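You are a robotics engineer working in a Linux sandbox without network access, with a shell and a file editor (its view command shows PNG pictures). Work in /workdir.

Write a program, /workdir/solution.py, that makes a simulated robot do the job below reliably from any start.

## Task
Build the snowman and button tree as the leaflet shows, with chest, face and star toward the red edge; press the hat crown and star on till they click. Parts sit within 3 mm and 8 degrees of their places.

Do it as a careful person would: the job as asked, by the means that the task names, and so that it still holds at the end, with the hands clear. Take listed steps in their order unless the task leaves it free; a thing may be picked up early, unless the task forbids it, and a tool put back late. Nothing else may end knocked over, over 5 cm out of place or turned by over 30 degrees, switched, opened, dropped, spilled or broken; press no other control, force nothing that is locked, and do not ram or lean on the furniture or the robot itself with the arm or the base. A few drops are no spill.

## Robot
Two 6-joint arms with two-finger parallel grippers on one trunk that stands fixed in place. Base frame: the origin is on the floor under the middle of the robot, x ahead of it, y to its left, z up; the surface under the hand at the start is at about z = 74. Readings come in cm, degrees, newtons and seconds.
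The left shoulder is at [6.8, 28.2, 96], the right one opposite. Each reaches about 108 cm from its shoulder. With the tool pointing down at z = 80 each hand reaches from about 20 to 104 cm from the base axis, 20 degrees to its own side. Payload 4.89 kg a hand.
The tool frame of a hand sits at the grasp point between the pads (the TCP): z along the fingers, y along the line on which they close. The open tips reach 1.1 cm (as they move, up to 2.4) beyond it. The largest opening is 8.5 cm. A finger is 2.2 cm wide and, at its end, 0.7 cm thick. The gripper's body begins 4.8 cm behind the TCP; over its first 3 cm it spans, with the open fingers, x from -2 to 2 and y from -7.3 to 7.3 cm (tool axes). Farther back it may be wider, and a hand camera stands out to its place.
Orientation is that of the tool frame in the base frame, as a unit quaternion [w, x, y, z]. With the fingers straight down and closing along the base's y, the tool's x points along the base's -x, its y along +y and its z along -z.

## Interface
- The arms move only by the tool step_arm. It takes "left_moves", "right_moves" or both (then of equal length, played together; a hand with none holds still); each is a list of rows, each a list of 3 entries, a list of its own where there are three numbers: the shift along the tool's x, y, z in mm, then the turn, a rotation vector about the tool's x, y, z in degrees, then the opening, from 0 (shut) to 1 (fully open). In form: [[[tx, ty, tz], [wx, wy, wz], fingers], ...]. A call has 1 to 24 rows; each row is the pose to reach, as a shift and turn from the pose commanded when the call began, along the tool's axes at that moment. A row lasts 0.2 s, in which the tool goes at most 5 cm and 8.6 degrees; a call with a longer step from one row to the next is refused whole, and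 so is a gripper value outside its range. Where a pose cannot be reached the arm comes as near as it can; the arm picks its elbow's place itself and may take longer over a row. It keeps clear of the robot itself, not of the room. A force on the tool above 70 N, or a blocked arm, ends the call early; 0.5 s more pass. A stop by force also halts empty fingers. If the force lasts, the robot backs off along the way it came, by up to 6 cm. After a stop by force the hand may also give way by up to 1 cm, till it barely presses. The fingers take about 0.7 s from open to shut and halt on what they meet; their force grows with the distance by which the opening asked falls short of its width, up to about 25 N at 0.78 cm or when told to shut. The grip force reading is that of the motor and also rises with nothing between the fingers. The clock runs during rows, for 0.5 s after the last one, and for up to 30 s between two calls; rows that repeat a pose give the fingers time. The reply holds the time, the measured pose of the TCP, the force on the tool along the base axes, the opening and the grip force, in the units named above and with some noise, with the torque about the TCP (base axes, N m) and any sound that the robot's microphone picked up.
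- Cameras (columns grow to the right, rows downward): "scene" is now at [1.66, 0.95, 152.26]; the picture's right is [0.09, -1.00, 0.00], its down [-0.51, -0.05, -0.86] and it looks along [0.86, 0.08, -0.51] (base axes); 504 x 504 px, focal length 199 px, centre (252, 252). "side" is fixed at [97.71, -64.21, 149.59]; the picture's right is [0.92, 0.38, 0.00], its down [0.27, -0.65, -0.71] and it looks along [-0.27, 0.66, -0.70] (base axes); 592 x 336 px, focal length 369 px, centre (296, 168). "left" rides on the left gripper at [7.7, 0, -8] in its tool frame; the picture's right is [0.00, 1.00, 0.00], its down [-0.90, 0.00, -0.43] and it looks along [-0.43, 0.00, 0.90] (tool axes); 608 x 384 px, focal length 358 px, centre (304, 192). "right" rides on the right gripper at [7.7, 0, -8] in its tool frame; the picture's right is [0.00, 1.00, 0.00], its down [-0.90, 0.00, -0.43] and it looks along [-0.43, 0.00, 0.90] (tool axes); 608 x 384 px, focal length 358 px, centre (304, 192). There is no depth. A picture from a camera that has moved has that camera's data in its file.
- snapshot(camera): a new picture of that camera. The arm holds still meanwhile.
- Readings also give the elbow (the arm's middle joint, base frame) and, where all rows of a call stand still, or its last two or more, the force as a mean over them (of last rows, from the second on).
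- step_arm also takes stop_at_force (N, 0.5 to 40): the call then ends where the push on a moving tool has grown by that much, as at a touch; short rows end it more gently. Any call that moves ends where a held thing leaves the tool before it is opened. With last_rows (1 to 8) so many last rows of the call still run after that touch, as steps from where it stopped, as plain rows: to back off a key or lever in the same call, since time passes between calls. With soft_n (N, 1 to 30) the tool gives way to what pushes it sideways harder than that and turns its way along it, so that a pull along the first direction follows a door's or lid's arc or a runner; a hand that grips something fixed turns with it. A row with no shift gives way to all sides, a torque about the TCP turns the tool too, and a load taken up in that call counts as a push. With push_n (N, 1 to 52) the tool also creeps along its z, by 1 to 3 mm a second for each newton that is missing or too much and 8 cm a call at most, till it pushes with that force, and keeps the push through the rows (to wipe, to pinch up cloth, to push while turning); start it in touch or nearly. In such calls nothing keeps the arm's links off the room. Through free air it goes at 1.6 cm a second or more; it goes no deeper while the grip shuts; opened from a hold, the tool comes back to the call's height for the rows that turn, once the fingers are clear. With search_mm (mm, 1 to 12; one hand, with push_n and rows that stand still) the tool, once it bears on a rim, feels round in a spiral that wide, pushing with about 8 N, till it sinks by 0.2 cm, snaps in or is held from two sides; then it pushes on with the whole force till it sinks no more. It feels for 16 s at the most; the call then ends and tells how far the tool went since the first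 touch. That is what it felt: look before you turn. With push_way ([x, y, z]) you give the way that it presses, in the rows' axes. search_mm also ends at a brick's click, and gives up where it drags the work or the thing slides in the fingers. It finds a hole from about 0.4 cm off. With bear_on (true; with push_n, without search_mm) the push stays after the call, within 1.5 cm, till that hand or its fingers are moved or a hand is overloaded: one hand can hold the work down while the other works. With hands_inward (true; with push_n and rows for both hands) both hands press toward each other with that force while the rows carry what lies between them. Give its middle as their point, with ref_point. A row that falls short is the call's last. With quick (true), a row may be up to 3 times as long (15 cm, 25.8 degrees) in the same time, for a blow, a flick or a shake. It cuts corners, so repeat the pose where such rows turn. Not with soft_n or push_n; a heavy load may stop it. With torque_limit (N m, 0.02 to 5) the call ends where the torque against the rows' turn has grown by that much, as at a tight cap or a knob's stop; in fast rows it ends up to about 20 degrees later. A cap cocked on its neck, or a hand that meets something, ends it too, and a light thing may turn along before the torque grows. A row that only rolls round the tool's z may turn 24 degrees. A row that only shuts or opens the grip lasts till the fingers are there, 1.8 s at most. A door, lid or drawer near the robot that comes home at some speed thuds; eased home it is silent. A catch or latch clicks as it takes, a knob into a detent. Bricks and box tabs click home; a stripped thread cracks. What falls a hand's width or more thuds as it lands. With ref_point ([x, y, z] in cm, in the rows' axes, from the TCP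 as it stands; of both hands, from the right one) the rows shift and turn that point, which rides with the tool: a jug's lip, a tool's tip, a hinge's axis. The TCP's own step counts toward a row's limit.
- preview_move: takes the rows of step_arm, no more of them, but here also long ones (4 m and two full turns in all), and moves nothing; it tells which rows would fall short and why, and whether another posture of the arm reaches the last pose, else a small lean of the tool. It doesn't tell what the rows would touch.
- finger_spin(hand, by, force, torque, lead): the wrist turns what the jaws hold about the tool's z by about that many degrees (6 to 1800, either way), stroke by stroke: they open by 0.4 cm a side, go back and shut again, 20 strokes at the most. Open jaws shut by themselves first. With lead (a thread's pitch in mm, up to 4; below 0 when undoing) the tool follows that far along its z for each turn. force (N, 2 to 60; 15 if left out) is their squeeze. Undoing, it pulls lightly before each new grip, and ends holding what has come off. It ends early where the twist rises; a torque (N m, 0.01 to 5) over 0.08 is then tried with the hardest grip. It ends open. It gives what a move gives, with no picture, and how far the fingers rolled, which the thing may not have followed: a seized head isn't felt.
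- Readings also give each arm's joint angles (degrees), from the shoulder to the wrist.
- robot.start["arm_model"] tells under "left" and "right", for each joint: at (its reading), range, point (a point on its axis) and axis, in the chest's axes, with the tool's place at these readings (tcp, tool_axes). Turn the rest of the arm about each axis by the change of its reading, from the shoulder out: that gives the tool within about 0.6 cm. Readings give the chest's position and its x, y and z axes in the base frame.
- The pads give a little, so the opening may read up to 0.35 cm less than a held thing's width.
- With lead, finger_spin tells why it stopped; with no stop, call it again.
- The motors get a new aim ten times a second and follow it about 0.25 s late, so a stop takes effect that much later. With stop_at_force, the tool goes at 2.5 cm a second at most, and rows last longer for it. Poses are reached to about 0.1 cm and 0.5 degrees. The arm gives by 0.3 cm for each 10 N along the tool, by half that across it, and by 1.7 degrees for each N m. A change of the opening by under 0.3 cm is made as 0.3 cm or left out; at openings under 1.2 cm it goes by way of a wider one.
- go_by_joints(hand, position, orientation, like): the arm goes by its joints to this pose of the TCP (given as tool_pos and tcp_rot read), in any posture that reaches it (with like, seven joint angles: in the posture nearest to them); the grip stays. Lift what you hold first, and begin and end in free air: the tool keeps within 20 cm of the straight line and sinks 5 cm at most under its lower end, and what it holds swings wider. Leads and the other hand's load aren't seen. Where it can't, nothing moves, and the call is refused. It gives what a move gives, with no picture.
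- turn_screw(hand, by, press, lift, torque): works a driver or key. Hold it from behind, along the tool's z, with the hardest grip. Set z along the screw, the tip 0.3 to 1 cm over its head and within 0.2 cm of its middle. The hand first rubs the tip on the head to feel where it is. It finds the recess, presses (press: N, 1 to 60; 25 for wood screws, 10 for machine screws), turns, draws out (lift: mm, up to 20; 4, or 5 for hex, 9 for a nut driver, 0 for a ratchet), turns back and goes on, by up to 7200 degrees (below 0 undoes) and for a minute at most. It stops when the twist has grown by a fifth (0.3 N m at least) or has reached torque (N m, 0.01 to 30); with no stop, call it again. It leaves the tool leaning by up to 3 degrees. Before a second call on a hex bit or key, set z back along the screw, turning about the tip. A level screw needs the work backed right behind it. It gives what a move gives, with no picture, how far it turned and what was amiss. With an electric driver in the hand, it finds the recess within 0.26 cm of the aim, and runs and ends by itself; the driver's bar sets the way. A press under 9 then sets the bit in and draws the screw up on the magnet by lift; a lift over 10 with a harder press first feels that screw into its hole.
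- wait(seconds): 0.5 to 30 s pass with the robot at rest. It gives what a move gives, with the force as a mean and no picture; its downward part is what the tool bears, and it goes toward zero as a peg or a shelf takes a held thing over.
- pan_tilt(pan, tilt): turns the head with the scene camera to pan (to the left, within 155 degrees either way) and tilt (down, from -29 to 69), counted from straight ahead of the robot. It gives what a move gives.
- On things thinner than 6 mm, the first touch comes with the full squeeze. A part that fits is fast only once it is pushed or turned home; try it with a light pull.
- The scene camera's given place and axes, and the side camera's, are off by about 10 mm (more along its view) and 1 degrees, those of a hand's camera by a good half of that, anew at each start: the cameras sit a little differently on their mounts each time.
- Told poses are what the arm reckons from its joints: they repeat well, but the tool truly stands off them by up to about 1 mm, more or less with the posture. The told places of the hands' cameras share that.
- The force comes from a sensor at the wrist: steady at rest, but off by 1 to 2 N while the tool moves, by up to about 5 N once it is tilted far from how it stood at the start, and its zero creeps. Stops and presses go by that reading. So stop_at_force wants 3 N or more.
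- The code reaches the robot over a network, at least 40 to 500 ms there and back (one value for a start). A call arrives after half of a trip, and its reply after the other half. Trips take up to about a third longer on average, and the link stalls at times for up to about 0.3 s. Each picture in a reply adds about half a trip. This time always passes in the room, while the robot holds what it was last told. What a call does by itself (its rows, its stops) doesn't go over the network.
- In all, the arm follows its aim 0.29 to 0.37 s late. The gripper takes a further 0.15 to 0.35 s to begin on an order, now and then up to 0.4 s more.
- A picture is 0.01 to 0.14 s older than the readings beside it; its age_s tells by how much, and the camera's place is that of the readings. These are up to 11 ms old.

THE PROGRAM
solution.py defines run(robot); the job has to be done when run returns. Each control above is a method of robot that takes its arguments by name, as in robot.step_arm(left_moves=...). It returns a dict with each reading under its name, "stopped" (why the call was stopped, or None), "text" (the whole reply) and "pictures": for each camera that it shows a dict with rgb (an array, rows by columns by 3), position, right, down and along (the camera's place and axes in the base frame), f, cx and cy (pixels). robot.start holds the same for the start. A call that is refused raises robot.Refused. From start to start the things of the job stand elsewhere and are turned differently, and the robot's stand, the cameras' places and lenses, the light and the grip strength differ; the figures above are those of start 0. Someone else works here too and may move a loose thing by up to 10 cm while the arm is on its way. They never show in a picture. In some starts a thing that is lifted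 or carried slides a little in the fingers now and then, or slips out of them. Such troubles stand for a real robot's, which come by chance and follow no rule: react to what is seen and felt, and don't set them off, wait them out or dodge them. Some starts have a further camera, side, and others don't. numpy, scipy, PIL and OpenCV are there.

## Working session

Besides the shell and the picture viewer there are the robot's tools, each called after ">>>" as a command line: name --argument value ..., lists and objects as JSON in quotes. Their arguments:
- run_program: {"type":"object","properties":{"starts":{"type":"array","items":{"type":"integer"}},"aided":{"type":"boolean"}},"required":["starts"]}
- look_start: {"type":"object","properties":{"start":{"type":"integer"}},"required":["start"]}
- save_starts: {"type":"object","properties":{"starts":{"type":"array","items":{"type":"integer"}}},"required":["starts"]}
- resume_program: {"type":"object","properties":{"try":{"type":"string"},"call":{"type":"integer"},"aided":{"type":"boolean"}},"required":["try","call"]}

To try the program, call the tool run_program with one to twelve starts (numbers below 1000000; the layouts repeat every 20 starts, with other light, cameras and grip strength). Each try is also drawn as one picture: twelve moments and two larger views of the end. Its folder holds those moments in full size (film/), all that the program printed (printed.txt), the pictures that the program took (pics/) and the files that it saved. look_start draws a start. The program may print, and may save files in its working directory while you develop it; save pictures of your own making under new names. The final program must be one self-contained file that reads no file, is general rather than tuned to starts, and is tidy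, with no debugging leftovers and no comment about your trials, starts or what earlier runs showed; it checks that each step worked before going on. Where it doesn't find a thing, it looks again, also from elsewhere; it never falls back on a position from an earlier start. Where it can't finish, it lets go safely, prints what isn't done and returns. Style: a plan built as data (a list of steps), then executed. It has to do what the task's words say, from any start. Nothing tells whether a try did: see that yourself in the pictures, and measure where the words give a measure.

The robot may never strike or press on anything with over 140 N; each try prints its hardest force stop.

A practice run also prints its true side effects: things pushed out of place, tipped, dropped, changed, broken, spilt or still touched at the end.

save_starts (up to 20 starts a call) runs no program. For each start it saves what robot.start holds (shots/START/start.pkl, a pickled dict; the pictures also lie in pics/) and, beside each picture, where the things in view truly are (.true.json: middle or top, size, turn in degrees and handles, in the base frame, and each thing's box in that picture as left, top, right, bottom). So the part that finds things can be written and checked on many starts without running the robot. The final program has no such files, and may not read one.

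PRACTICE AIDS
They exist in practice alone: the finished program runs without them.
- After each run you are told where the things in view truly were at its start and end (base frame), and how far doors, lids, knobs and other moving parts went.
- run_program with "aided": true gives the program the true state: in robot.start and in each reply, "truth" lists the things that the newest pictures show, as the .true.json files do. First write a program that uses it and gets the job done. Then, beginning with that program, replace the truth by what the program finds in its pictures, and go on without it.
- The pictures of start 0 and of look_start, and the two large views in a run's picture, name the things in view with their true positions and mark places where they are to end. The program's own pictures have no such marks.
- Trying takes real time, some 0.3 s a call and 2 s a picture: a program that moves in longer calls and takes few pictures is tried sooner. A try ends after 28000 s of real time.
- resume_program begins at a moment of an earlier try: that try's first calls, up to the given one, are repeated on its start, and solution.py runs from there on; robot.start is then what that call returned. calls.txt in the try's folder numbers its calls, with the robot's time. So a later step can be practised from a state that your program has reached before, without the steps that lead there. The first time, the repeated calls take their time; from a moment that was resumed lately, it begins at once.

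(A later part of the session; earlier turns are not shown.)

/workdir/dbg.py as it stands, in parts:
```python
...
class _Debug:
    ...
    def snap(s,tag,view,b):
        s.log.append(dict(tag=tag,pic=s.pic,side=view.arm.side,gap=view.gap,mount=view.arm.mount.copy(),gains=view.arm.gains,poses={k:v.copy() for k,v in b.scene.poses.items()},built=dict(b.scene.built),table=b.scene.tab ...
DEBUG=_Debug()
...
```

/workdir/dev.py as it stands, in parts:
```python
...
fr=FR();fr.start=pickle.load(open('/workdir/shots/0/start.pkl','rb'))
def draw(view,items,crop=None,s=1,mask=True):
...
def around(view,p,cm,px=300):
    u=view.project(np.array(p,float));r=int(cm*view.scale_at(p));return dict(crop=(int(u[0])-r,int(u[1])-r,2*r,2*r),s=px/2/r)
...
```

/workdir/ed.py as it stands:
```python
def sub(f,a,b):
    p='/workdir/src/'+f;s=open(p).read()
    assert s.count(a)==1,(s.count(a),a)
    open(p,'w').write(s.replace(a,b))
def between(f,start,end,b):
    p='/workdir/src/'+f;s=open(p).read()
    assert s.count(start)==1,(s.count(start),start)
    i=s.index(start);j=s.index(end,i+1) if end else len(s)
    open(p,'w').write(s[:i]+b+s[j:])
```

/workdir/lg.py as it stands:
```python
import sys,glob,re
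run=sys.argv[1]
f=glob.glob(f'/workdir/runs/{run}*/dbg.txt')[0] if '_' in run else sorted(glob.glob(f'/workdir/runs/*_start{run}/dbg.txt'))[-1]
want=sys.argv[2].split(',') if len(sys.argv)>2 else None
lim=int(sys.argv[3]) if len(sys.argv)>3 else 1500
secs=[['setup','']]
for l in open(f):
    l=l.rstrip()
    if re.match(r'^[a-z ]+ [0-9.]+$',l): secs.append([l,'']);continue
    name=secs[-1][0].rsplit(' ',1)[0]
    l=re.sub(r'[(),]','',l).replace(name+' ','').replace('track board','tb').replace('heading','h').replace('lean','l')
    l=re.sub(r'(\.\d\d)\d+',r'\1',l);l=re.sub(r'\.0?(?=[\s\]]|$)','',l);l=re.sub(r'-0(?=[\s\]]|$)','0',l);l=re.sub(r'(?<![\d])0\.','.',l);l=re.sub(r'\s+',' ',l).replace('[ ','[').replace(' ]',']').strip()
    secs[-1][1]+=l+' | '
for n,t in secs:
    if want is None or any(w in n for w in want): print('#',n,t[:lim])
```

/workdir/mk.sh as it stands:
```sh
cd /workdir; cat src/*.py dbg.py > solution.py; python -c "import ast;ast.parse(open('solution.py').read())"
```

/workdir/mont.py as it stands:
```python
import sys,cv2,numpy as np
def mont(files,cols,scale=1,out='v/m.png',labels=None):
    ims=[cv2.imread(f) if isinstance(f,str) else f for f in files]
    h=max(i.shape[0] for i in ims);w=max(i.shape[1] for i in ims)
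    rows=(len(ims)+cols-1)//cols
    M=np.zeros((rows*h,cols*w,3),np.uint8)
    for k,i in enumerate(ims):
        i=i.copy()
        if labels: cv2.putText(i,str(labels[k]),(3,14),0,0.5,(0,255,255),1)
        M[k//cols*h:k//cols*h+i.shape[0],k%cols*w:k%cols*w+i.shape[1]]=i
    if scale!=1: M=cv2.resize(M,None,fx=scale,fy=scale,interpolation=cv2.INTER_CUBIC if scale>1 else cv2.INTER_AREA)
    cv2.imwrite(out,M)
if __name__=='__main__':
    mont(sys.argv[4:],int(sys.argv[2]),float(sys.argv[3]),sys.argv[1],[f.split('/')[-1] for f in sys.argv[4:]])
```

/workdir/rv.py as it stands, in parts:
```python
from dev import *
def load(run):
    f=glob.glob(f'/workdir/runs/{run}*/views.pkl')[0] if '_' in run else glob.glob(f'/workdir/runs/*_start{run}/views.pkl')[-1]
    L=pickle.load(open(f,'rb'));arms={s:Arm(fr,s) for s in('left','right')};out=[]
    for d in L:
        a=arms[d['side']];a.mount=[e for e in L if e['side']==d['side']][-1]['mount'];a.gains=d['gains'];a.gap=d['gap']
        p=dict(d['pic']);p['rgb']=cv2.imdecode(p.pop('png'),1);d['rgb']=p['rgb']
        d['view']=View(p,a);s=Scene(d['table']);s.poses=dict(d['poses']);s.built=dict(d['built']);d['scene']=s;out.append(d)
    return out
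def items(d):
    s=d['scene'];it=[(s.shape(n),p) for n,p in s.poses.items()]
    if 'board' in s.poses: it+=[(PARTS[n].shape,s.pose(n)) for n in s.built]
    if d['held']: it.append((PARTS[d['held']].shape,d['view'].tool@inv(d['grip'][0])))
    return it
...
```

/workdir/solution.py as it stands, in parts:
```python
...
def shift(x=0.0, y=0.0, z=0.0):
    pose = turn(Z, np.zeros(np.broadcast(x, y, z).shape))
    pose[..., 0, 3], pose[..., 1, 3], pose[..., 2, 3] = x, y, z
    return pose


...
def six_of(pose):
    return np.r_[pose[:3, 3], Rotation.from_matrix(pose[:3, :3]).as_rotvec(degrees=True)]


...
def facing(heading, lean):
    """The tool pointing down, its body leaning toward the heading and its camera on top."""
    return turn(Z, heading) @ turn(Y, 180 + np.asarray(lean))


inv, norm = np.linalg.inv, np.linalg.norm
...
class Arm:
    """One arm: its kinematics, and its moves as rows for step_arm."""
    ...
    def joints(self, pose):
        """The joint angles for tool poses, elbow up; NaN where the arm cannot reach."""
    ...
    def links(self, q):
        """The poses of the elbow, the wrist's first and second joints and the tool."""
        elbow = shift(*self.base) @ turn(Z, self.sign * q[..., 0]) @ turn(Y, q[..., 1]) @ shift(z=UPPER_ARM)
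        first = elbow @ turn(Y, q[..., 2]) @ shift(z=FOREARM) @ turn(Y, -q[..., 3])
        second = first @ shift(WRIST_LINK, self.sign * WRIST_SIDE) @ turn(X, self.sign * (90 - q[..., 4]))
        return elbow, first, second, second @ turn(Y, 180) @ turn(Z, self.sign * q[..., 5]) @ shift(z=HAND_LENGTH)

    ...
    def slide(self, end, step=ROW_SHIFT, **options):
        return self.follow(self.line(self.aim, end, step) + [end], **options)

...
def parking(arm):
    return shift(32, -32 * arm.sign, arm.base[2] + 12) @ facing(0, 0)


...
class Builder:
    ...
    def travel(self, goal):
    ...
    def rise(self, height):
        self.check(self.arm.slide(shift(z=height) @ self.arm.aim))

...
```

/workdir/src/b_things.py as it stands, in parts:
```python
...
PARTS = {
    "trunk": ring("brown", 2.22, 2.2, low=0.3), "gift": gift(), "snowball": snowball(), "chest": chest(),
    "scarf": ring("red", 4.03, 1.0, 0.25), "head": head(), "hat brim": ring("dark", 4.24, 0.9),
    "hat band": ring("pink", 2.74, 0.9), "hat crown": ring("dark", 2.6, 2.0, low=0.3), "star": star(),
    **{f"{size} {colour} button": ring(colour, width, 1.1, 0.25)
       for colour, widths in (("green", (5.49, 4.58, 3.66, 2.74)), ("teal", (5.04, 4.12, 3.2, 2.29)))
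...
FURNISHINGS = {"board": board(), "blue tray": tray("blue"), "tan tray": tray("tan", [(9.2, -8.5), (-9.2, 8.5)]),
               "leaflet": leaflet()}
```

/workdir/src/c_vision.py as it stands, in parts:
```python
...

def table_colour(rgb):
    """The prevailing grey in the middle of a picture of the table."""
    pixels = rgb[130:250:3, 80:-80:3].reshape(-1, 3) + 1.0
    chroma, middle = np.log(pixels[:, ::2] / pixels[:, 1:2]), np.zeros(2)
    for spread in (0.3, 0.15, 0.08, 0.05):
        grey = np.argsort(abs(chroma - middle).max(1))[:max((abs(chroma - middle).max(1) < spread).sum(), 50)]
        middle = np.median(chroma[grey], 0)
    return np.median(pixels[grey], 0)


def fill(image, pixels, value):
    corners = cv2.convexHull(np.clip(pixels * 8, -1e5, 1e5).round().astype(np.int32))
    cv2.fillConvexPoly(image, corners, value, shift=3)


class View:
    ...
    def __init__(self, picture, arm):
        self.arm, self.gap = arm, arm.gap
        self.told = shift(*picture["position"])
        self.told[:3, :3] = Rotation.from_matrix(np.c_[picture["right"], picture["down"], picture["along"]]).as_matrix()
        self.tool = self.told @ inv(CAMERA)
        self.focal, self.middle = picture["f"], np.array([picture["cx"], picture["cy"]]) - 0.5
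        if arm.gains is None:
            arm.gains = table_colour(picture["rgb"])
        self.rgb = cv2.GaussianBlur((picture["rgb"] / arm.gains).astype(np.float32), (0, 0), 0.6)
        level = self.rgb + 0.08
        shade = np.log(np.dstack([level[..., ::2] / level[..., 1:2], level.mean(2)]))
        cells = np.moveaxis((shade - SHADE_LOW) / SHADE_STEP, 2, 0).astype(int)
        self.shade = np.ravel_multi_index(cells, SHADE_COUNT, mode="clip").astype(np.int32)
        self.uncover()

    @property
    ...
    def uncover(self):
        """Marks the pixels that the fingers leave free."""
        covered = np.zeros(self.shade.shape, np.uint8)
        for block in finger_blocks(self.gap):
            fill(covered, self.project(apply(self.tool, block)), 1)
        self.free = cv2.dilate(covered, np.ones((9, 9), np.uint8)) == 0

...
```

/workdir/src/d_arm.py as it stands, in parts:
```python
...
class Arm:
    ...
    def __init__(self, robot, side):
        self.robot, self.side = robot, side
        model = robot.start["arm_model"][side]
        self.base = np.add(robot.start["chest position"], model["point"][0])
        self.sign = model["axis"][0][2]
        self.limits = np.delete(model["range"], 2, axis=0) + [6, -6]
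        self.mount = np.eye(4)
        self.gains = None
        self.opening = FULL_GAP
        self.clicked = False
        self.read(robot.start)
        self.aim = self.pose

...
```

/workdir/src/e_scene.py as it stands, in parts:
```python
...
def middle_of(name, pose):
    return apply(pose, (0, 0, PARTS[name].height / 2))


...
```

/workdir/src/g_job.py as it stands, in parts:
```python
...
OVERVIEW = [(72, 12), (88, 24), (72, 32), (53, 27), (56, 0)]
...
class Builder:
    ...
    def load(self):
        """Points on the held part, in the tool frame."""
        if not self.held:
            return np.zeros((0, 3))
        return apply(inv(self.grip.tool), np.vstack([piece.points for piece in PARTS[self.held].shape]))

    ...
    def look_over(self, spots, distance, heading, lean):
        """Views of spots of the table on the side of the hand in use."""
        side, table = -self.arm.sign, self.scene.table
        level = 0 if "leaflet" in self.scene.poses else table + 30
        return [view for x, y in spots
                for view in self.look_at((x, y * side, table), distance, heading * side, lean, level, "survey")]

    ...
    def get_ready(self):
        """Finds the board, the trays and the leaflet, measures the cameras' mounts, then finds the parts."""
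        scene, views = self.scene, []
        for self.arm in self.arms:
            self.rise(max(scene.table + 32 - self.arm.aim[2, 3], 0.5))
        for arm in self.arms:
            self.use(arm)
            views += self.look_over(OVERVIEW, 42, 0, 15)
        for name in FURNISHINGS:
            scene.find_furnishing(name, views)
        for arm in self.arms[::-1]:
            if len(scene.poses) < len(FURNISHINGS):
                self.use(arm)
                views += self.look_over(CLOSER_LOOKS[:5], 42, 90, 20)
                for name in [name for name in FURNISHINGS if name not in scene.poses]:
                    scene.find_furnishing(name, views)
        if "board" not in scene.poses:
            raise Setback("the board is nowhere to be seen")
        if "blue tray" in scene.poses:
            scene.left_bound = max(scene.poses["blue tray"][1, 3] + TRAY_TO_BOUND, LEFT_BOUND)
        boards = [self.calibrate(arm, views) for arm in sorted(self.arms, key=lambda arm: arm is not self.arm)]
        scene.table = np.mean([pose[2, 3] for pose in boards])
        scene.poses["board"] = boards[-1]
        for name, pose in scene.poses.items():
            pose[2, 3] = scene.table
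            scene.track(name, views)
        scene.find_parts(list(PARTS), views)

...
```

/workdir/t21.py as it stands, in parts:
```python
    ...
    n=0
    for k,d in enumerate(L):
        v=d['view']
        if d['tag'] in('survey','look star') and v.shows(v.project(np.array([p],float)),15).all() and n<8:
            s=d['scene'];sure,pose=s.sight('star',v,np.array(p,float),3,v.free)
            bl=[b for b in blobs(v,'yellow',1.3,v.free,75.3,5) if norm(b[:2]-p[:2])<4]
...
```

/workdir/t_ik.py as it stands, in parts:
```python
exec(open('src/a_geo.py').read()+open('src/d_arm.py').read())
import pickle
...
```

```bash
cd /workdir && python - <<'E'
from ed import *
between('src/c_vision.py','def table_colour(rgb):','def fill(image','''def table_colour(pictures):
    """The prevailing colour in pictures of the table."""
    pixels = np.vstack([rgb[:250:4, ::4].reshape(-1, 3) for rgb in pictures]) + 1.0
    pixels = pixels[pixels.mean(1) > 40]
    chroma = np.log(pixels[:, ::2] / pixels[:, 1:2])
    counts, edges, _ = np.histogram2d(*chroma.T, bins=np.linspace(-0.6, 0.6, 61))
    peak = np.unravel_index(np.argmax(cv2.GaussianBlur(counts, (0, 0), 1.2)), counts.shape)
    return np.median(pixels[abs(chroma - edges[list(peak)] - 0.01).max(1) < 0.05], 0)


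''')
sub('src/c_vision.py','''        if arm.gains is None:
            arm.gains = table_colour(picture["rgb"])
        self.rgb = cv2.GaussianBlur((picture["rgb"] / arm.gains).astype(np.float32), (0, 0), 0.6)
''','''        self.raw = picture["rgb"]
        self.develop()
        self.uncover()

    def develop(self):
        """Balances the colours so that the table is grey, and notes each pixel's shade."""
        self.rgb = cv2.GaussianBlur((self.raw / self.arm.table_colour).astype(np.float32), (0, 0), 0.6)
''')
sub('src/c_vision.py','''mode="clip").astype(np.int32)
        self.uncover()
''','''mode="clip").astype(np.int32)
''')
sub('src/d_arm.py','self.gains = None','self.table_colour = np.full(3, 125.0)')
sub('src/g_job.py','''            views += self.look_over(OVERVIEW, 42, 0, 15)
        for name in FURNISHINGS:
''','''            overview = self.look_over(OVERVIEW, 42, 0, 15)
            arm.table_colour = table_colour([view.raw for view in overview])
            for view in overview:
                view.develop()
            views += overview
        for name in FURNISHINGS:
''')
sub('dbg.py','gains=view.arm.gains','gains=view.arm.table_colour')
sub('rv.py',"a.gains=d['gains'];","")
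sub('rv.py',"out=[]\n","out=[]\n    for s,a in arms.items():\n        S=[cv2.imdecode(d['pic']['png'],1) for d in L[:10] if d['side']==s and d['tag']=='survey']\n        a.table_colour=table_colour(S) if S else [e for e in L if e['side']==s or 1][-1]['gains']\n")
sub('rv.py',"def load(run):","def load(run,keep=lambda d:True):")
sub('rv.py',"    for d in L:\n        a=arms","    for k,d in enumerate(L):\n        d['k']=k\n        if not keep(d): continue\n        a=arms")
E
cat ed.py; sed -n 1,16p rv.py; grep -n -A22 '^star' runs/021_start413/dbg.txt | cut -c1-220 | head -50; tail -25 runs/021_start413/calls.txt | cut -c1-250
```

```text
def sub(f,a,b):
    p='/workdir/src/'+f;s=open(p).read()
    assert s.count(a)==1,(s.count(a),a)
    open(p,'w').write(s.replace(a,b))
def between(f,start,end,b):
    p='/workdir/src/'+f;s=open(p).read()
    assert s.count(start)==1,(s.count(start),start)
    i=s.index(start);j=s.index(end,i+1) if end else len(s)
    open(p,'w').write(s[:i]+b+s[j:])
from dev import *
def load(run):
    f=glob.glob(f'/workdir/runs/{run}*/views.pkl')[0] if '_' in run else glob.glob(f'/workdir/runs/*_start{run}/views.pkl')[-1]
    L=pickle.load(open(f,'rb'));arms={s:Arm(fr,s) for s in('left','right')};out=[]
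    for d in L:
        a=arms[d['side']];a.mount=[e for e in L if e['side']==d['side']][-1]['mount'];a.gains=d['gains'];a.gap=d['gap']
        p=dict(d['pic']);p['rgb']=cv2.imdecode(p.pop('png'),1);d['rgb']=p['rgb']
        d['view']=View(p,a);s=Scene(d['table']);s.poses=dict(d['poses']);s.built=dict(d['built']);d['scene']=s;out.append(d)
    return out
def items(d):
    s=d['scene'];it=[(s.shape(n),p) for n,p in s.poses.items()]
    if 'board' in s.poses: it+=[(PARTS[n].shape,s.pose(n)) for n in s.built]
    if d['held']: it.append((PARTS[d['held']].shape,d['view'].tool@inv(d['grip'][0])))
    return it
if __name__=='__main__':
    L=load(sys.argv[1])
220:star 658.5
221-   sight star 0.9 [101.72 -14.19  74.96] -53.5 94.5 [-0.05 -0.02  0.  ]
222-   take star right cost 0.3 heading -143.0 lean 45.0 4.0 5.6
223-   pregrip 0.95 103 [-0.02 -0.01 -0.05]
224-   gap 3.99 [-2.  -4.7  1.9]
225-   put down [ 58.5 -26.8  74.5] 0.0 0.0 0
226-   blocked at [ 53.68 -23.84 111.93] [  54.   35.   64.  127.  125. -128.]
227-   stopped: fell short [ 56.84 -14.93 114.28] [-0.5 -2.1 -1.2] 8.47
228:star: the left arm fell short; trying again
229-   blocked at [ 53.8  -23.9  111.86] [  54.   35.   64.  127.  125. -129.]
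230-   stopped: fell short [ 56.75 -14.89 114.2 ] [ 0.2 -2.2 -1.8] 8.47
231:star: the left arm fell short; trying again
232-   blocked at [ 53.69 -23.9  111.86] [  54.   35.   63.  126.  125. -128.]
233-   stopped: fell short [ 56.77 -14.9  114.24] [ 0.5 -1.9 -1.4] 8.47
234:star: the left arm fell short; trying again
235-   blocked at [ 53.73 -23.88 111.87] [  54.   35.   63.  126.  125. -128.]
236-   stopped: fell short [ 56.78 -15.04 114.26] [-0.5 -2.5 -1.5] 8.47
237:star: the left arm fell short; trying again
238-   blocked at [ 53.75 -23.84 111.84] [  54.   35.   64.  127.  125. -128.]
239-   stopped: fell short [ 56.85 -14.88 114.29] [-0.4 -1.8 -1.3] 8.47
240:star: the left arm fell short; trying again
241-   blocked at [ 53.79 -23.94 111.91] [  54.   35.   63.  126.  125. -129.]
242-   stopped: fell short [ 56.79 -14.89 114.18] [-0.2 -1.9 -1.5] 8.47
243:star: the left arm fell short; trying again
244-   blocked at [ 53.62 -24.   111.84] [  54.   35.   64.  127.  125. -129.]
245-   stopped: fell short [ 56.85 -14.92 114.21] [ 0.4 -2.1 -1.5] 8.47
246:star: the left arm fell short; trying again
247-   blocked at [ 53.73 -23.93 111.82] [  54.   35.   64.  127.  125. -129.]
248-   stopped: fell short [ 56.89 -14.94 114.21] [ 0.1 -1.9 -1.3] 8.47
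249:star: the left arm fell short; trying again
250-   blocked at [ 53.76 -23.86 111.87] [  54.   35.   63.  126.  125. -128.]
251-   stopped: fell short [ 56.84 -14.97 114.26] [ 0.1 -2.2 -1.2] 8.47
252:star: the left arm fell short; trying again
253-   blocked at [ 53.69 -23.98 111.8 ] [  55.   35.   63.  127.  125. -129.]
254-   stopped: fell short [ 56.82 -14.91 114.2 ] [ 0.1 -2.  -1.2] 8.47
255:star: the left arm fell short; trying again
256-Stopped because the star is not in its place. Not in place: star.
332 712.4 s step_arm
333 713.9 s step_arm
334 715.1 s step_arm
335 716.8 s step_arm
336 718.4 s step_arm
337 719.6 s step_arm
338 721.3 s step_arm
339 722.8 s step_arm
340 724.0 s step_arm
341 725.7 s step_arm
342 727.1 s step_arm
343 728.4 s step_arm
344 730.1 s step_arm
345 731.5 s step_arm
346 732.8 s step_arm
347 734.5 s step_arm
348 735.9 s step_arm
349 737.2 s step_arm
350 739.0 s step_arm
351 740.4 s step_arm
352 741.7 s step_arm
353 743.3 s step_arm
354 744.8 s step_arm
355 746.0 s step_arm
356 751.1 s step_armTraceback (most recent call last):
  File "<stdin>", line 2, in <module>
  File "/workdir/ed.py", line 6, in between
    p='/workdir/src/'+f;s=open(p).read()
                          ~~~~^^^
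FileNotFoundError: [Errno 2] No such file or directory: '/workdir/src/src/c_vision.py'
```

```bash
cd /workdir && sed -i "s#p='/workdir/src/'+f#p=f if os.path.exists(f) else '/workdir/src/'+f#; 1i import os" ed.py && python - <<'E'
from ed import *
between('src/c_vision.py','def table_colour(rgb):','def fill(image','''def table_colour(pictures):
    """The prevailing colour in pictures of the table."""
    pixels = np.vstack([rgb[:250:4, ::4].reshape(-1, 3) for rgb in pictures]) + 1.0
    pixels = pixels[pixels.mean(1) > 40]
    chroma = np.log(pixels[:, ::2] / pixels[:, 1:2])
    counts, edges, _ = np.histogram2d(*chroma.T, bins=np.linspace(-0.6, 0.6, 61))
    peak = np.unravel_index(np.argmax(cv2.GaussianBlur(counts, (0, 0), 1.2)), counts.shape)
    return np.median(pixels[abs(chroma - edges[list(peak)] - 0.01).max(1) < 0.05], 0)


''')
sub('src/c_vision.py','''        if arm.gains is None:
            arm.gains = table_colour(picture["rgb"])
        self.rgb = cv2.GaussianBlur((picture["rgb"] / arm.gains).astype(np.float32), (0, 0), 0.6)
''','''        self.raw = picture["rgb"]
        self.develop()
        self.uncover()

    def develop(self):
        """Balances the colours so that the table is grey, and notes each pixel's shade."""
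        self.rgb = cv2.GaussianBlur((self.raw / self.arm.table_colour).astype(np.float32), (0, 0), 0.6)
''')
sub('src/c_vision.py','''mode="clip").astype(np.int32)
        self.uncover()
''','''mode="clip").astype(np.int32)
''')
sub('src/d_arm.py','self.gains = None','self.table_colour = np.full(3, 125.0)')
sub('src/g_job.py','''            views += self.look_over(OVERVIEW, 42, 0, 15)
        for name in FURNISHINGS:
''','''            overview = self.look_over(OVERVIEW, 42, 0, 15)
            arm.table_colour = table_colour([view.raw for view in overview])
            for view in overview:
                view.develop()
            views += overview
        for name in FURNISHINGS:
''')
sub('dbg.py','gains=view.arm.gains','gains=view.arm.table_colour')
sub('rv.py',"a.gains=d['gains'];","")
sub('rv.py',"out=[]\n","out=[]\n    for s,a in arms.items():\n        S=[cv2.imdecode(d['pic']['png'],1) for d in L[:10] if d['side']==s and d['tag']=='survey']\n        a.table_colour=table_colour(S) if S else [e for e in L if e['side']==s or 1][-1]['gains']\n")
sub('rv.py',"def load(run):","def load(run,keep=lambda d:True):")
sub('rv.py',"    for d in L:\n        a=arms","    for k,d in enumerate(L):\n        d['k']=k\n        if not keep(d): continue\n        a=arms")
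E
ls runs/021_start413 runs/021_start413/film
```

```text
runs/021_start413:
calls.txt
dbg.txt
film
film.png
pics
printed.txt
solution.py
views.pkl

runs/021_start413/film:
00_0s.png
01_23s.png
02_63s.png
03_110s.png
04_145s.png
05_185s.png
06_251s.png
07_311s.png
08_386s.png
09_479s.png
10_634s.png
11_751s.png
```

View /workdir/runs/021_start413/film.png

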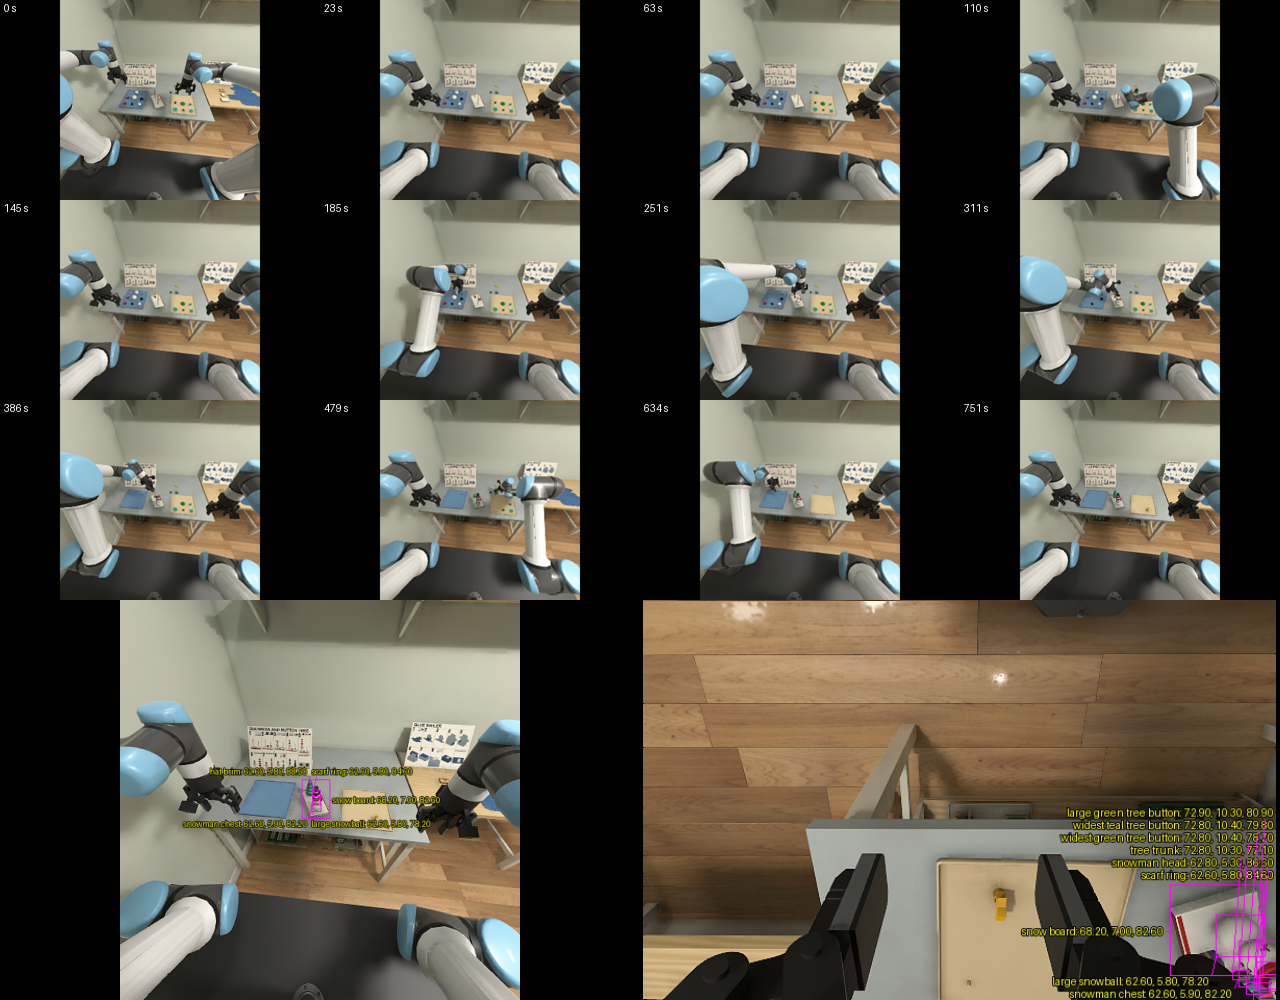

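```bash
cd /workdir && cat > x_prev.py <<'E'
def run(robot):
    b=Builder(robot)
    R,L=b.arms
    for b.arm in b.arms: b.rise(0.5)
    b.arm=R;b.travel(parking(R));b.arm=L
    q=np.array([54.,35,64,127,125,-128])
    goal=L.links(q)[-1]
    b.travel(shift(0,18,0)@goal)
    def prev(arm,p):
        six=six_of(inv(arm.aim)@p)
        r=robot.preview_move(**{arm.side+'_moves':[[(10*six[:3]).tolist(),six[3:].tolist(),1.0]]})
        print('P',p[:3,3].round(1),arm.joints(p).round(),r['text'][:400].replace('\n',' | '))
    for d in [(0,6,0),(0,0,0),(0,-4,0),(0,-10,0),(8,-10,0),(16,-10,0),(0,-10,-15),(0,-20,-15)]:
        prev(L,shift(*d)@goal)
    for park in [(22,-42,108),(14,-50,108)]:
        b.arm=R;b.scene.left_bound=80
        p=shift(*park)@facing(0,0)
        print('park',park,R.joints(p).round(),R.slide(p))
        for d in [(0,0,0),(0,-4,0),(0,-10,0),(0,-10,-15),(0,-20,-15)]:
            prev(L,shift(*d)@goal)
E
cat src/*.py x_prev.py dbg.py > solution.py
python - <<'E'
from dev import *
L=Arm(fr,'left');R=Arm(fr,'right')
print([l[:3,3] for l in L.links(np.array([54.,35,64,127,125,-128]))],L.base)
q=R.joints(parking(R));print(q,[l[:3,3] for l in R.links(q)],R.base)
print(fr.start['arm_model']['right']['range'])
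E
```

```text
[array([ 20.33,  22.27, 130.81]), array([ 43.09,  -9.05, 124.68]), array([ 37.43, -24.07, 129.38]), array([ 54.13, -23.44, 111.87])] [ 6.   41.99 96.  ]
[ -7.69 -35.6  123.2   87.6   90.    -7.69] [array([-18.52, -38.7 , 130.56]), array([ 20.3 , -43.94, 132.2 ]), array([ 32. , -32. , 132.2]), array([ 32., -32., 108.])] [  6.   -42.01  96.  ]
[[-170.0, 170.0], [-95.0, 112.0], [0.0, 0.0], [2.0, 164.0], [-66.0, 273.0], [-170.0, 170.0], [-175.0, 175.0]]
```

>>> run_program --starts '[413]'

```text
start 413: the program ran to its end; ended at 20 s after 25 calls; force stops 0; side effects: none; picture: runs/022_start413/film.png
truly, at the start (base frame, cm): snow board middle [68.4, 7.0, 82.6], turned 25.0 degrees; large snowball middle [69.5, 34.8, 76.7], turned -90.0 degrees; snowman chest middle [78.7, 34.7, 76.3], turned -90.0 degrees; scarf ring middle [60.4, 43.3, 75.0], turned -90.0 degrees; snowman head middle [59.6, 26.3, 76.0], turned -90.0 degrees; hat brim middle [69.5, 26.3, 74.9], turned -90.0 degrees; hat band middle [78.8, 43.2, 74.9], turned -90.0 degrees; tree trunk middle [67.7, -13.8, 75.6], turned -91.0 degrees; widest green tree button middle [67.5, -22.3, 75.0], turned -91.0 degrees; widest teal tree button middle [58.5, -13.6, 75.0], turned -91.0 degrees; large green tree button middle [86.3, -16.1, 74.5], turned -8.0 degrees; large teal tree button middle [58.2, -30.6, 75.0], turned -91.0 degrees; medium green tree button middle [86.2, -8.4, 74.5], turned -122.0 degrees; medium teal tree button middle [67.4, -30.8, 75.0], turned -91.0 degrees; small green tree button middle [58.3, -22.1, 75.0], turned -91.0 degrees; small teal tree button middle [78.0, 27.6, 75.0], turned -148.0 degrees
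truly, at the end (base frame, cm): snow board middle [68.4, 7.0, 82.6], turned 25.0 degrees; large snowball middle [69.5, 34.8, 76.7], turned -90.0 degrees; snowman chest middle [78.7, 34.7, 76.3], turned -90.0 degrees; scarf ring middle [60.4, 43.3, 75.0], turned -90.0 degrees; snowman head middle [59.6, 26.3, 76.0], turned -90.0 degrees; hat brim middle [69.5, 26.3, 74.9], turned -90.0 degrees; hat band middle [78.8, 43.2, 74.9], turned -90.0 degrees; tree trunk middle [67.7, -13.8, 75.6], turned -91.0 degrees; widest green tree button middle [67.5, -22.3, 75.0], turned -91.0 degrees; widest teal tree button middle [58.5, -13.6, 75.0], turned -91.0 degrees; large green tree button middle [86.3, -16.1, 74.5], turned -8.0 degrees; large teal tree button middle [58.2, -30.6, 75.0], turned -91.0 degrees; medium green tree button middle [86.2, -8.4, 74.5], turned -122.0 degrees; medium teal tree button middle [67.4, -30.8, 75.0], turned -91.0 degrees; small green tree button middle [58.3, -22.1, 75.0], turned -91.0 degrees; small teal tree button middle [78.0, 27.6, 75.0], turned -148.0 degrees
P [ 62.1 -33.5 111.9] [  54.   62.   15.  105.  125. -128.] every row is in reach (t 12.0 call 10)
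P [ 70.1 -33.5 111.9] [  49.   nan   nan   nan  123. -133.] left hand would fall short: row 1 (row 1: joint 3 at its end (1 is at the shoulder); short by 3.3 cm and 0.0 degrees; no clear posture reaches the last pose from here) (t 12.0 call 11)
P [ 54.1 -33.5  96.9] [  58.   54.   52.  131.  127. -123.] left hand would fall short: row 1 (row 1: the arm would meet the other arm; short by 11.1 cm and 0.0 degrees; no clear posture reaches the last pose from here; it does with the tool turned by [-22.0, -3.0, -21.0] degrees about the base axes) (t 12.0 call 12)
P [ 54.1 -43.5  96.9] [  62.   nan   nan   nan  128. -120.] left hand would fall short: row 1 (row 1: the arm would meet the other arm; short by 21.0 cm and 0.0 degrees; no clear posture reaches the last pose from here) (t 12.0 call 13)
park (22, -42, 108) [-57. -61. 128.  67.  90. -57.] fell short (t 15.6 call 14)
P [ 54.1 -23.5 111.9] [  54.   35.   64.  127.  125. -128.] every row is in reach (t 15.6 call 15)
P [ 54.1 -27.5 111.9] [  56.   41.   54.  122.  126. -126.] every row is in reach (t 15.6 call 16)
P [ 54.1 -33.5 111.9] [  58.   51.   36.  112.  127. -123.] every row is in reach (t 15.6 call 17)
P [ 54.1 -33.5  96.9] [  58.   54.   52.  131.  127. -123.] every row is in reach (t 15.6 call 18)
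P [ 54.1 -43.5  96.9] [  62.   nan   nan   nan  128. -120.] left hand would fall short: row 1 (row 1: joint 3 at its end (1 is at the shoulder); short by 1.1 cm and 0.0 degrees; no clear posture reaches the last pose from here; it does with the tool turned by [-22.0, -3.0, -21.0] degrees about the base axes) (t 15.6 call 19)
park (14, -50, 108) [nan nan nan nan nan nan] fell short (t 18.1 call 20)
P [ 54.1 -23.5 111.9] [  54.   35.   64.  127.  125. -128.] every row is in reach (t 18.1 call 21)
P [ 54.1 -27.5 111.9] [  56.   41.   54.  122.  126. -126.] every row is in reach (t 18.1 call 22)
P [ 54.1 -33.5 111.9] [  58.   51.   36.  112.  127. -123.] every row is in reach (t 18.1 call 23)
P [ 54.1 -33.5  96.9] [  58.   54.   52.  131.  127. -123.] every row is in reach (t 18.1 call 24)
P [ 54.1 -43.5  96.9] [  62.   nan   nan   nan  128. -120.] left hand would fall short: row 1 (row 1: joint 3 at its end (1 is at the shoulder); short by 1.1 cm and 0.0 degrees; no clear posture reaches the last pose from here; it does with the tool turned by [-22.0, -3.0, -21.0] degrees about the base axes) (t 18.1 call 25)
```

```bash
cd /workdir && sh mk.sh; python lg.py 021_start406 chest 2500; python lg.py 021_start408 gift,head 2500; python lg.py 021_start412 star 2500; for r in 406 408 412; do python rv.py 021_start$r | tr '|' '\n' | grep -E 'chest|head|gift|star' | tr '\n' '|'; echo; done
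```

```text
# chest 185.6 sight .95 [68.67 29.89 74.48] 90.1 0 [-.02 -.22 0] | take left cost .1 h -90 l 33 4.5 6.1 | pregrip .95 162 [0 -.04 .01] | gap 4.47 [-.2 2.8 -.5] | in hand .55 155 [-.16 .1 0 0 0 1.26] .74 162 [.04 -.09 -.72 0 0 8.94] | tb .99 129 [.02 -.02 -.04] | tip 0 0 [0 0] | place h 63 l 33 short .46 cost .3 | down False left .05 of 10.34 [-2.33 .38 1.5] lag [.03 0] | tb .99 332 [.21 .03 -.12] | verify .8 102 [.03 0 .18 0 0 9.8] | verify .82 103 [.03 0 .18 0 0 9.86] | verify .8 102 [.03 0 .18 0 0 -170.2] | verify .82 103 [.03 0 .18 0 0 -170.14] | tb .99 287 [-.01 .02 .02] | verify .87 110 [.06 .02 .2 0 0 9.99] | verify .88 110 [.06 .03 .18 0 0 10.06] | verify .87 110 [.06 .02 .2 0 0 -170.01] | verify .88 110 [.06 .03 .18 0 0 -169.94] | tb .99 235 [-.02 -.02 -.09] | verify .81 109 [.06 0 .14 0 0 9.83] | verify .81 109 [.06 0 .14 0 0 -170.17] | chest: the does not sit as it should; trying again | sight .21 [53.92 -.63 75.98] -2.5 0 [-2.05 -.02 -4.58] | sight .57 [55.91 -.62 80.38] 72.8 0 [-.06 -.01 -.17] | take left cost 1 h -119 l 42 4.5 6.1 | pregrip .74 159 [-.04 -.2 0] | gap 4.45 [-.1 2.1 -1] | in hand .84 149 [.18 -.05 .01 0 0 .75] .84 150 [.18 -.05 .02 0 0 .74] | tb .99 241 [.05 .07 -.31] | tip 1 12 [.08 0] | place h -130 l 42 short 0 cost .1 | down True left 7.23 of 10.8 [.08 -.72 .7] lag [.01 .02] | feel [2.24 .45 1.4] | down False left .12 of 10.8 [-.16 .65 .9] lag [.01 .02] | tb .99 231 [.07 0 -.06] | verify .91 102 [0 -.03 .1 0 0 .2] | 
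# gift 131.5 sight .84 [53.02 31.87 74.45] 7.1 0 [.08 -.06 0] | take left cost .1 h 7 l 33 2.6 4.2 | pregrip .91 174 [.01 -.02 .01] | gap 2.6 [.1 .5 .9] | in hand .81 143 [.14 .01 -.01 0 0 .09] .79 143 [.15 0 -.13 0 0 .41] | tb 1 311 [-.02 -.01 -.12] | in hand .68 144 [-.03 .03 -.01 0 0 1.64] .63 142 [.03 .04 -.29 0 0 .24] | tb .99 228 [.02 .01 .06] | place h 85 l 33 short 0 cost 0 | down True left .85 of 1.3 [.19 .12 -.4] lag [-.02 -.08] | feel [1.32 .92 4.8] | down True left .87 of 1.3 [.26 .42 .3] lag [-.02 -.08] | feel [-1.91 1.14 5.7] | down True left .89 of 1.3 [.3 .03 .7] lag [-.02 -.08] | feel [.48 1.35 5] | down True left .87 of 1.3 [-.03 .3 1.1] lag [-.02 -.08] | feel [-.11 1.29 5.2] | down True left .89 of 1.3 [.3 .03 1] lag [-.02 -.08] | feel [.11 1.01 5.5] | gift: the stuck .9 cm above its place; trying again | in hand .57 143 [-.17 .01 0 0 0 .45] .82 137 [.07 -.04 -1.15 0 0 -1.96] | tb 1 303 [.16 -.03 .49] | in hand .67 136 [0 -.04 -.01 0 0 .38] .65 136 [.03 -.04 -.19 0 0 .07] | tb .97 251 [.03 .01 .02] | place h 87 l 33 short 0 cost 0 | down False left -.01 of 1.3 [-.09 -.2 .3] lag [.04 -.07] | tb .98 349 [0 .04 -.05] | verify .93 91 [.03 .04 .04 0 0 -.68] | 
# head 306.4 sight .93 [45.77 13.95 74.45] -82.8 0 [-.11 .04 0] | take left cost .1 h 7 l 33 3.6 5.2 | pregrip .93 98 [.05 0 .01] | gap 3.59 [.1 -.5 .9] | in hand .58 95 [.36 .01 0 0 0 -.35] .78 94 [.36 .02 -.01 0 0 -9.93] | tb 1 262 [.02 .02 .25] | tip 1 10 [-.01 -.01] | place h -92 l 33 short 0 cost .1 | down False left .01 of 6.1 [1.59 .16 .3] lag [.01 .04] | tb .99 296 [-.01 -.05 -.2] | verify .89 63 [-.02 -.01 .08 0 0 -10.55] | verify .72 65 [-.01 0 .07 0 0 21.88] | verify .75 65 [-.02 0 .08 0 0 39.71] | verify .76 65 [-.02 -.01 .08 0 0 53.19] | verify .71 66 [-.01 0 .07 0 0 100.01] | verify .74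 65 [-.02 -.01 .08 0 0 117.83] | verify .75 63 [-.02 0 .07 0 0 138.88] | verify .8 62 [-.02 0 .06 0 0 170.51] | verify .82 61 [-.02 0 .07 0 0 -174.86] | verify .76 62 [-.02 0 .07 0 0 -163.39] | verify .75 63 [-.02 0 .08 0 0 -140.52] | verify .74 65 [-.02 -.01 .08 0 0 -119.49] | verify .7 67 [-.01 0 .07 0 0 -100.45] | verify .71 64 [-.01 0 .06 0 0 -54.98] | verify .72 65 [-.01 0 .07 0 0 -43.51] | verify .89 63 [-.01 0 .06 0 0 -10.9] | tb .99 215 [.02 .04 -.02] | verify .87 64 [-.02 -.02 .1 0 0 -10.66] | verify .78 64 [-.02 -.02 .08 0 0 25.27] | verify .74 65 [-.02 -.02 .1 0 0 37.44] | verify .74 64 [-.02 -.02 .1 0 0 59.6] | verify .74 65 [-.02 -.02 .07 0 0 82.94] | verify .73 64 [-.02 -.02 .09 0 0 101.12] | verify .74 65 [-.02 -.02 .07 0 0 120.6] | verify .74 64 [-.02 -.02 .09 0 0 138.85] | verify .75 65 [-.02 -.02 .09 0 0 160.18] | verify .73 66 [-.02 -.02 .1 0 0 177.45] | verify .73 66 [-.02 -.02 .09 0 0 -160.82] | verify .77 64 [-.02 -.02 .08 0 0 -140.37] | verify .78 63 [-.02 -.02 .08 0 0 -118.57] | verify .78 63 [-.02 -.02 .1 0 0 -102.43] | verify .77 64 [-.02 -.02 .09 0 0 -81.86] | verify .75 66 [-.02 -.02 .08 0 0 -59.57] | verify .76 66 [-.02 -.02 .08 0 0 -40.69] | verify .88 64 [-.03 -.02 .06 0 0 -11.18] | tb .99 285 [-.03 -.01 .09] | verify .94 63 [.02 0 -.05 0 0 -10.68] | verify .79 65 [.02 0 -.04 0 0 23.88] | verify .83 65 [.02 0 -.05 0 0 40.25] | verify .82 65 [.02 0 -.05 0 0 57.75] | verify .89 65 [.02 0 -.04 0 0 86.66] | verify .83 65 [.02 0 -.05 0 0 95.3] | verify .81 65 [.02 0 -.04 0 0 120.32] | verify .81 65 [.02 0 -.04 0 0 140.42] | verify .81 65 [.02 0 -.05 0 0 159.88] | verify .81 65 [.02 0 -.03 0 0 179.78] | verify .79 64 [.02 0 -.04 0 0 -160.75] | verify .77 64 [.02 0 -.04 0 0 -141.45] | verify .81 64 [.02 0 -.04 0 0 -119.73] | verify .87 64 [.03 -.01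 -.07 0 0 -89.81] | verify .87 64 [.02 0 -.07 0 0 -87.48] | verify .81 63 [.02 0 -.06 0 0 -58.97] | veri
# star 685.0 sight .91 [83.32 -31.64 75.02] -.7 95.2 [-.09 0 0] | take right cost .3 h -91 l 45 4 5.6 | pregrip .95 97 [-.03 -.02 .03] | gap 4 [-.6 1.3 1.5] | put down [58.5 -31.3 74.5] -30 0 0 | sight .91 [58.63 -31.34 74.5] 149.6 0 [.12 -.01 0] | take right cost 0 h -30 l 33 1.2 2.8 | pregrip .96 51 [.01 -.03 0] | gap 1.2 [-.2 .5 1.8] | in hand .54 30 [.13 .14 0 0 0 -2.8] .88 20 [-.01 -.02 .48 0 0 -.14] | tb .99 212 [-.02 .01 .02] | tip 1 8 [.01 .03] | star: the cannot be placed in this grip; trying again | star: the cannot be placed in this grip; trying again | put down [58.5 -22.3 74.5] -150 0 0 | sight .91 [58.49 -22.32 74.49] 29.8 0 [-.02 .01 0] | take right cost .1 h 30 l 33 1.2 2.8 | pregrip .98 51 [.02 .01 .01] | gap 1.2 [2 .9 -.1] | in hand .48 17 [.09 0 0 0 0 .56] .93 22 [-.04 -.01 .5 0 0 .83] | tb .99 212 [-.01 -.03 .02] | tip 1 7 [.02 .04] | star: the cannot be placed in this grip; trying again | star: the cannot be placed in this grip; trying again | put down [58.5 -22.3 74.5] 30 0 0 | sight .91 [58.52 -22.36 74.5] 29.5 0 [.01 -.03 0] | take right cost .1 h -150 l 33 1.2 2.8 | pregrip 1 51 [-.07 -.03 0] | gap 1.2 [-1.8 .8 .3] | in hand .93 15 [.21 0 0 0 0 .16] 1 16 [.15 0 .24 0 0 .27] | tb 1 210 [0 -.01 .01] | tip .88 8 [.02 .02] | place h 7 l 33 short 0 cost .2 | down True left .27 of 1.4 [1.27 .55 1.7] lag [-.01 .05] | press 12 True .19 [1.1 1.2 .8] | heard: snap t 802.1 call 383 | press 20 True .05 [.9 .9 .5] | tb .99 169 [-.09 -.04 -.09] | verify .94 33 [0 -.04 .25 0 0 .76] | The snowman and the tree are built | 
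 22 look gift c60 | 23 pregrip gift c62 | 24 hover gift c66 | 25 low gift c68 | 26 after gift c75 | 31 look chest c93 | 32 pregrip chest c95 | 33 hover chest c100 | 34 after chest c107 | 35 after chest c109 | 36 after chest c111 | 37 look chest c113 | 38 look chest c116 | 39 pregrip chest c118 | 40 hover chest c122 | 41 after chest c132 | 46 look head c155 | 47 pregrip head c157 | 48 hover head c162 | 49 after head c169 | 101 look star c362 | 102 pregrip star c364 | 103 look star c374 | 104 pregrip star c376 | 105 hover star c381 | 106 after star c392 | 107 after star c394|
 22 look gift c62 | 23 pregrip gift c64 | 24 hover gift c68 | 25 low gift c70 | 26 stuck gift c88 | 27 hover gift c91 | 28 low gift c93 | 29 after gift c100 | 34 look chest c118 | 35 pregrip chest c120 | 36 hover chest c125 | 37 after chest c133 | 42 look head c151 | 43 pregrip head c153 | 44 hover head c157 | 45 after head c164 | 46 after head c166 | 47 after head c168 | 48 look head c170 | 49 look head c172 | 50 pregrip head c174 | 51 hover head c178 | 52 after head c185 | 101 look star c367 | 102 pregrip star c370 | 103 look star c379 | 104 pregrip star c381 | 105 hover star c385 | 106 after star c395|
 22 look gift c62 | 23 pregrip gift c64 | 24 hover gift c68 | 25 low gift c70 | 26 after gift c77 | 31 look chest c95 | 32 pregrip chest c97 | 33 hover chest c101 | 34 after chest c109 | 39 look head c126 | 40 pregrip head c128 | 41 hover head c132 | 42 after head c139 | 94 look star c334 | 95 pregrip star c336 | 96 look star c346 | 97 pregrip star c348 | 98 hover star c352 | 99 look star c358 | 100 pregrip star c360 | 101 hover star c364 | 102 look star c371 | 103 pregrip star c373 | 104 hover star c378 | 105 after star c388|
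```

```bash
cd /workdir && cat > t31.py <<'E'
from rv import *
ims=[];lab=[]
for run,ks in [('021_start406',[33,40]),('021_start408',[24,25,27,44,51]),('021_start412',[98,101,104]),('021_start406',[105]),('021_start408',[105])]:
    for d in load(run,lambda d:d['k'] in ks):
        v=d['view'];P=v.tool@inv(d['grip'][0]);n=d['held']
        ims.append(draw(v,[(PARTS[n].shape,P)],**around(v,middle_of(n,P),3.6,380)));lab.append(f"{run[-3:]} {d['k']} {d['tag']}")
mont(ims,4,1,'v/a.png',lab)
E
python t31.py
```

```text
(no output)
```

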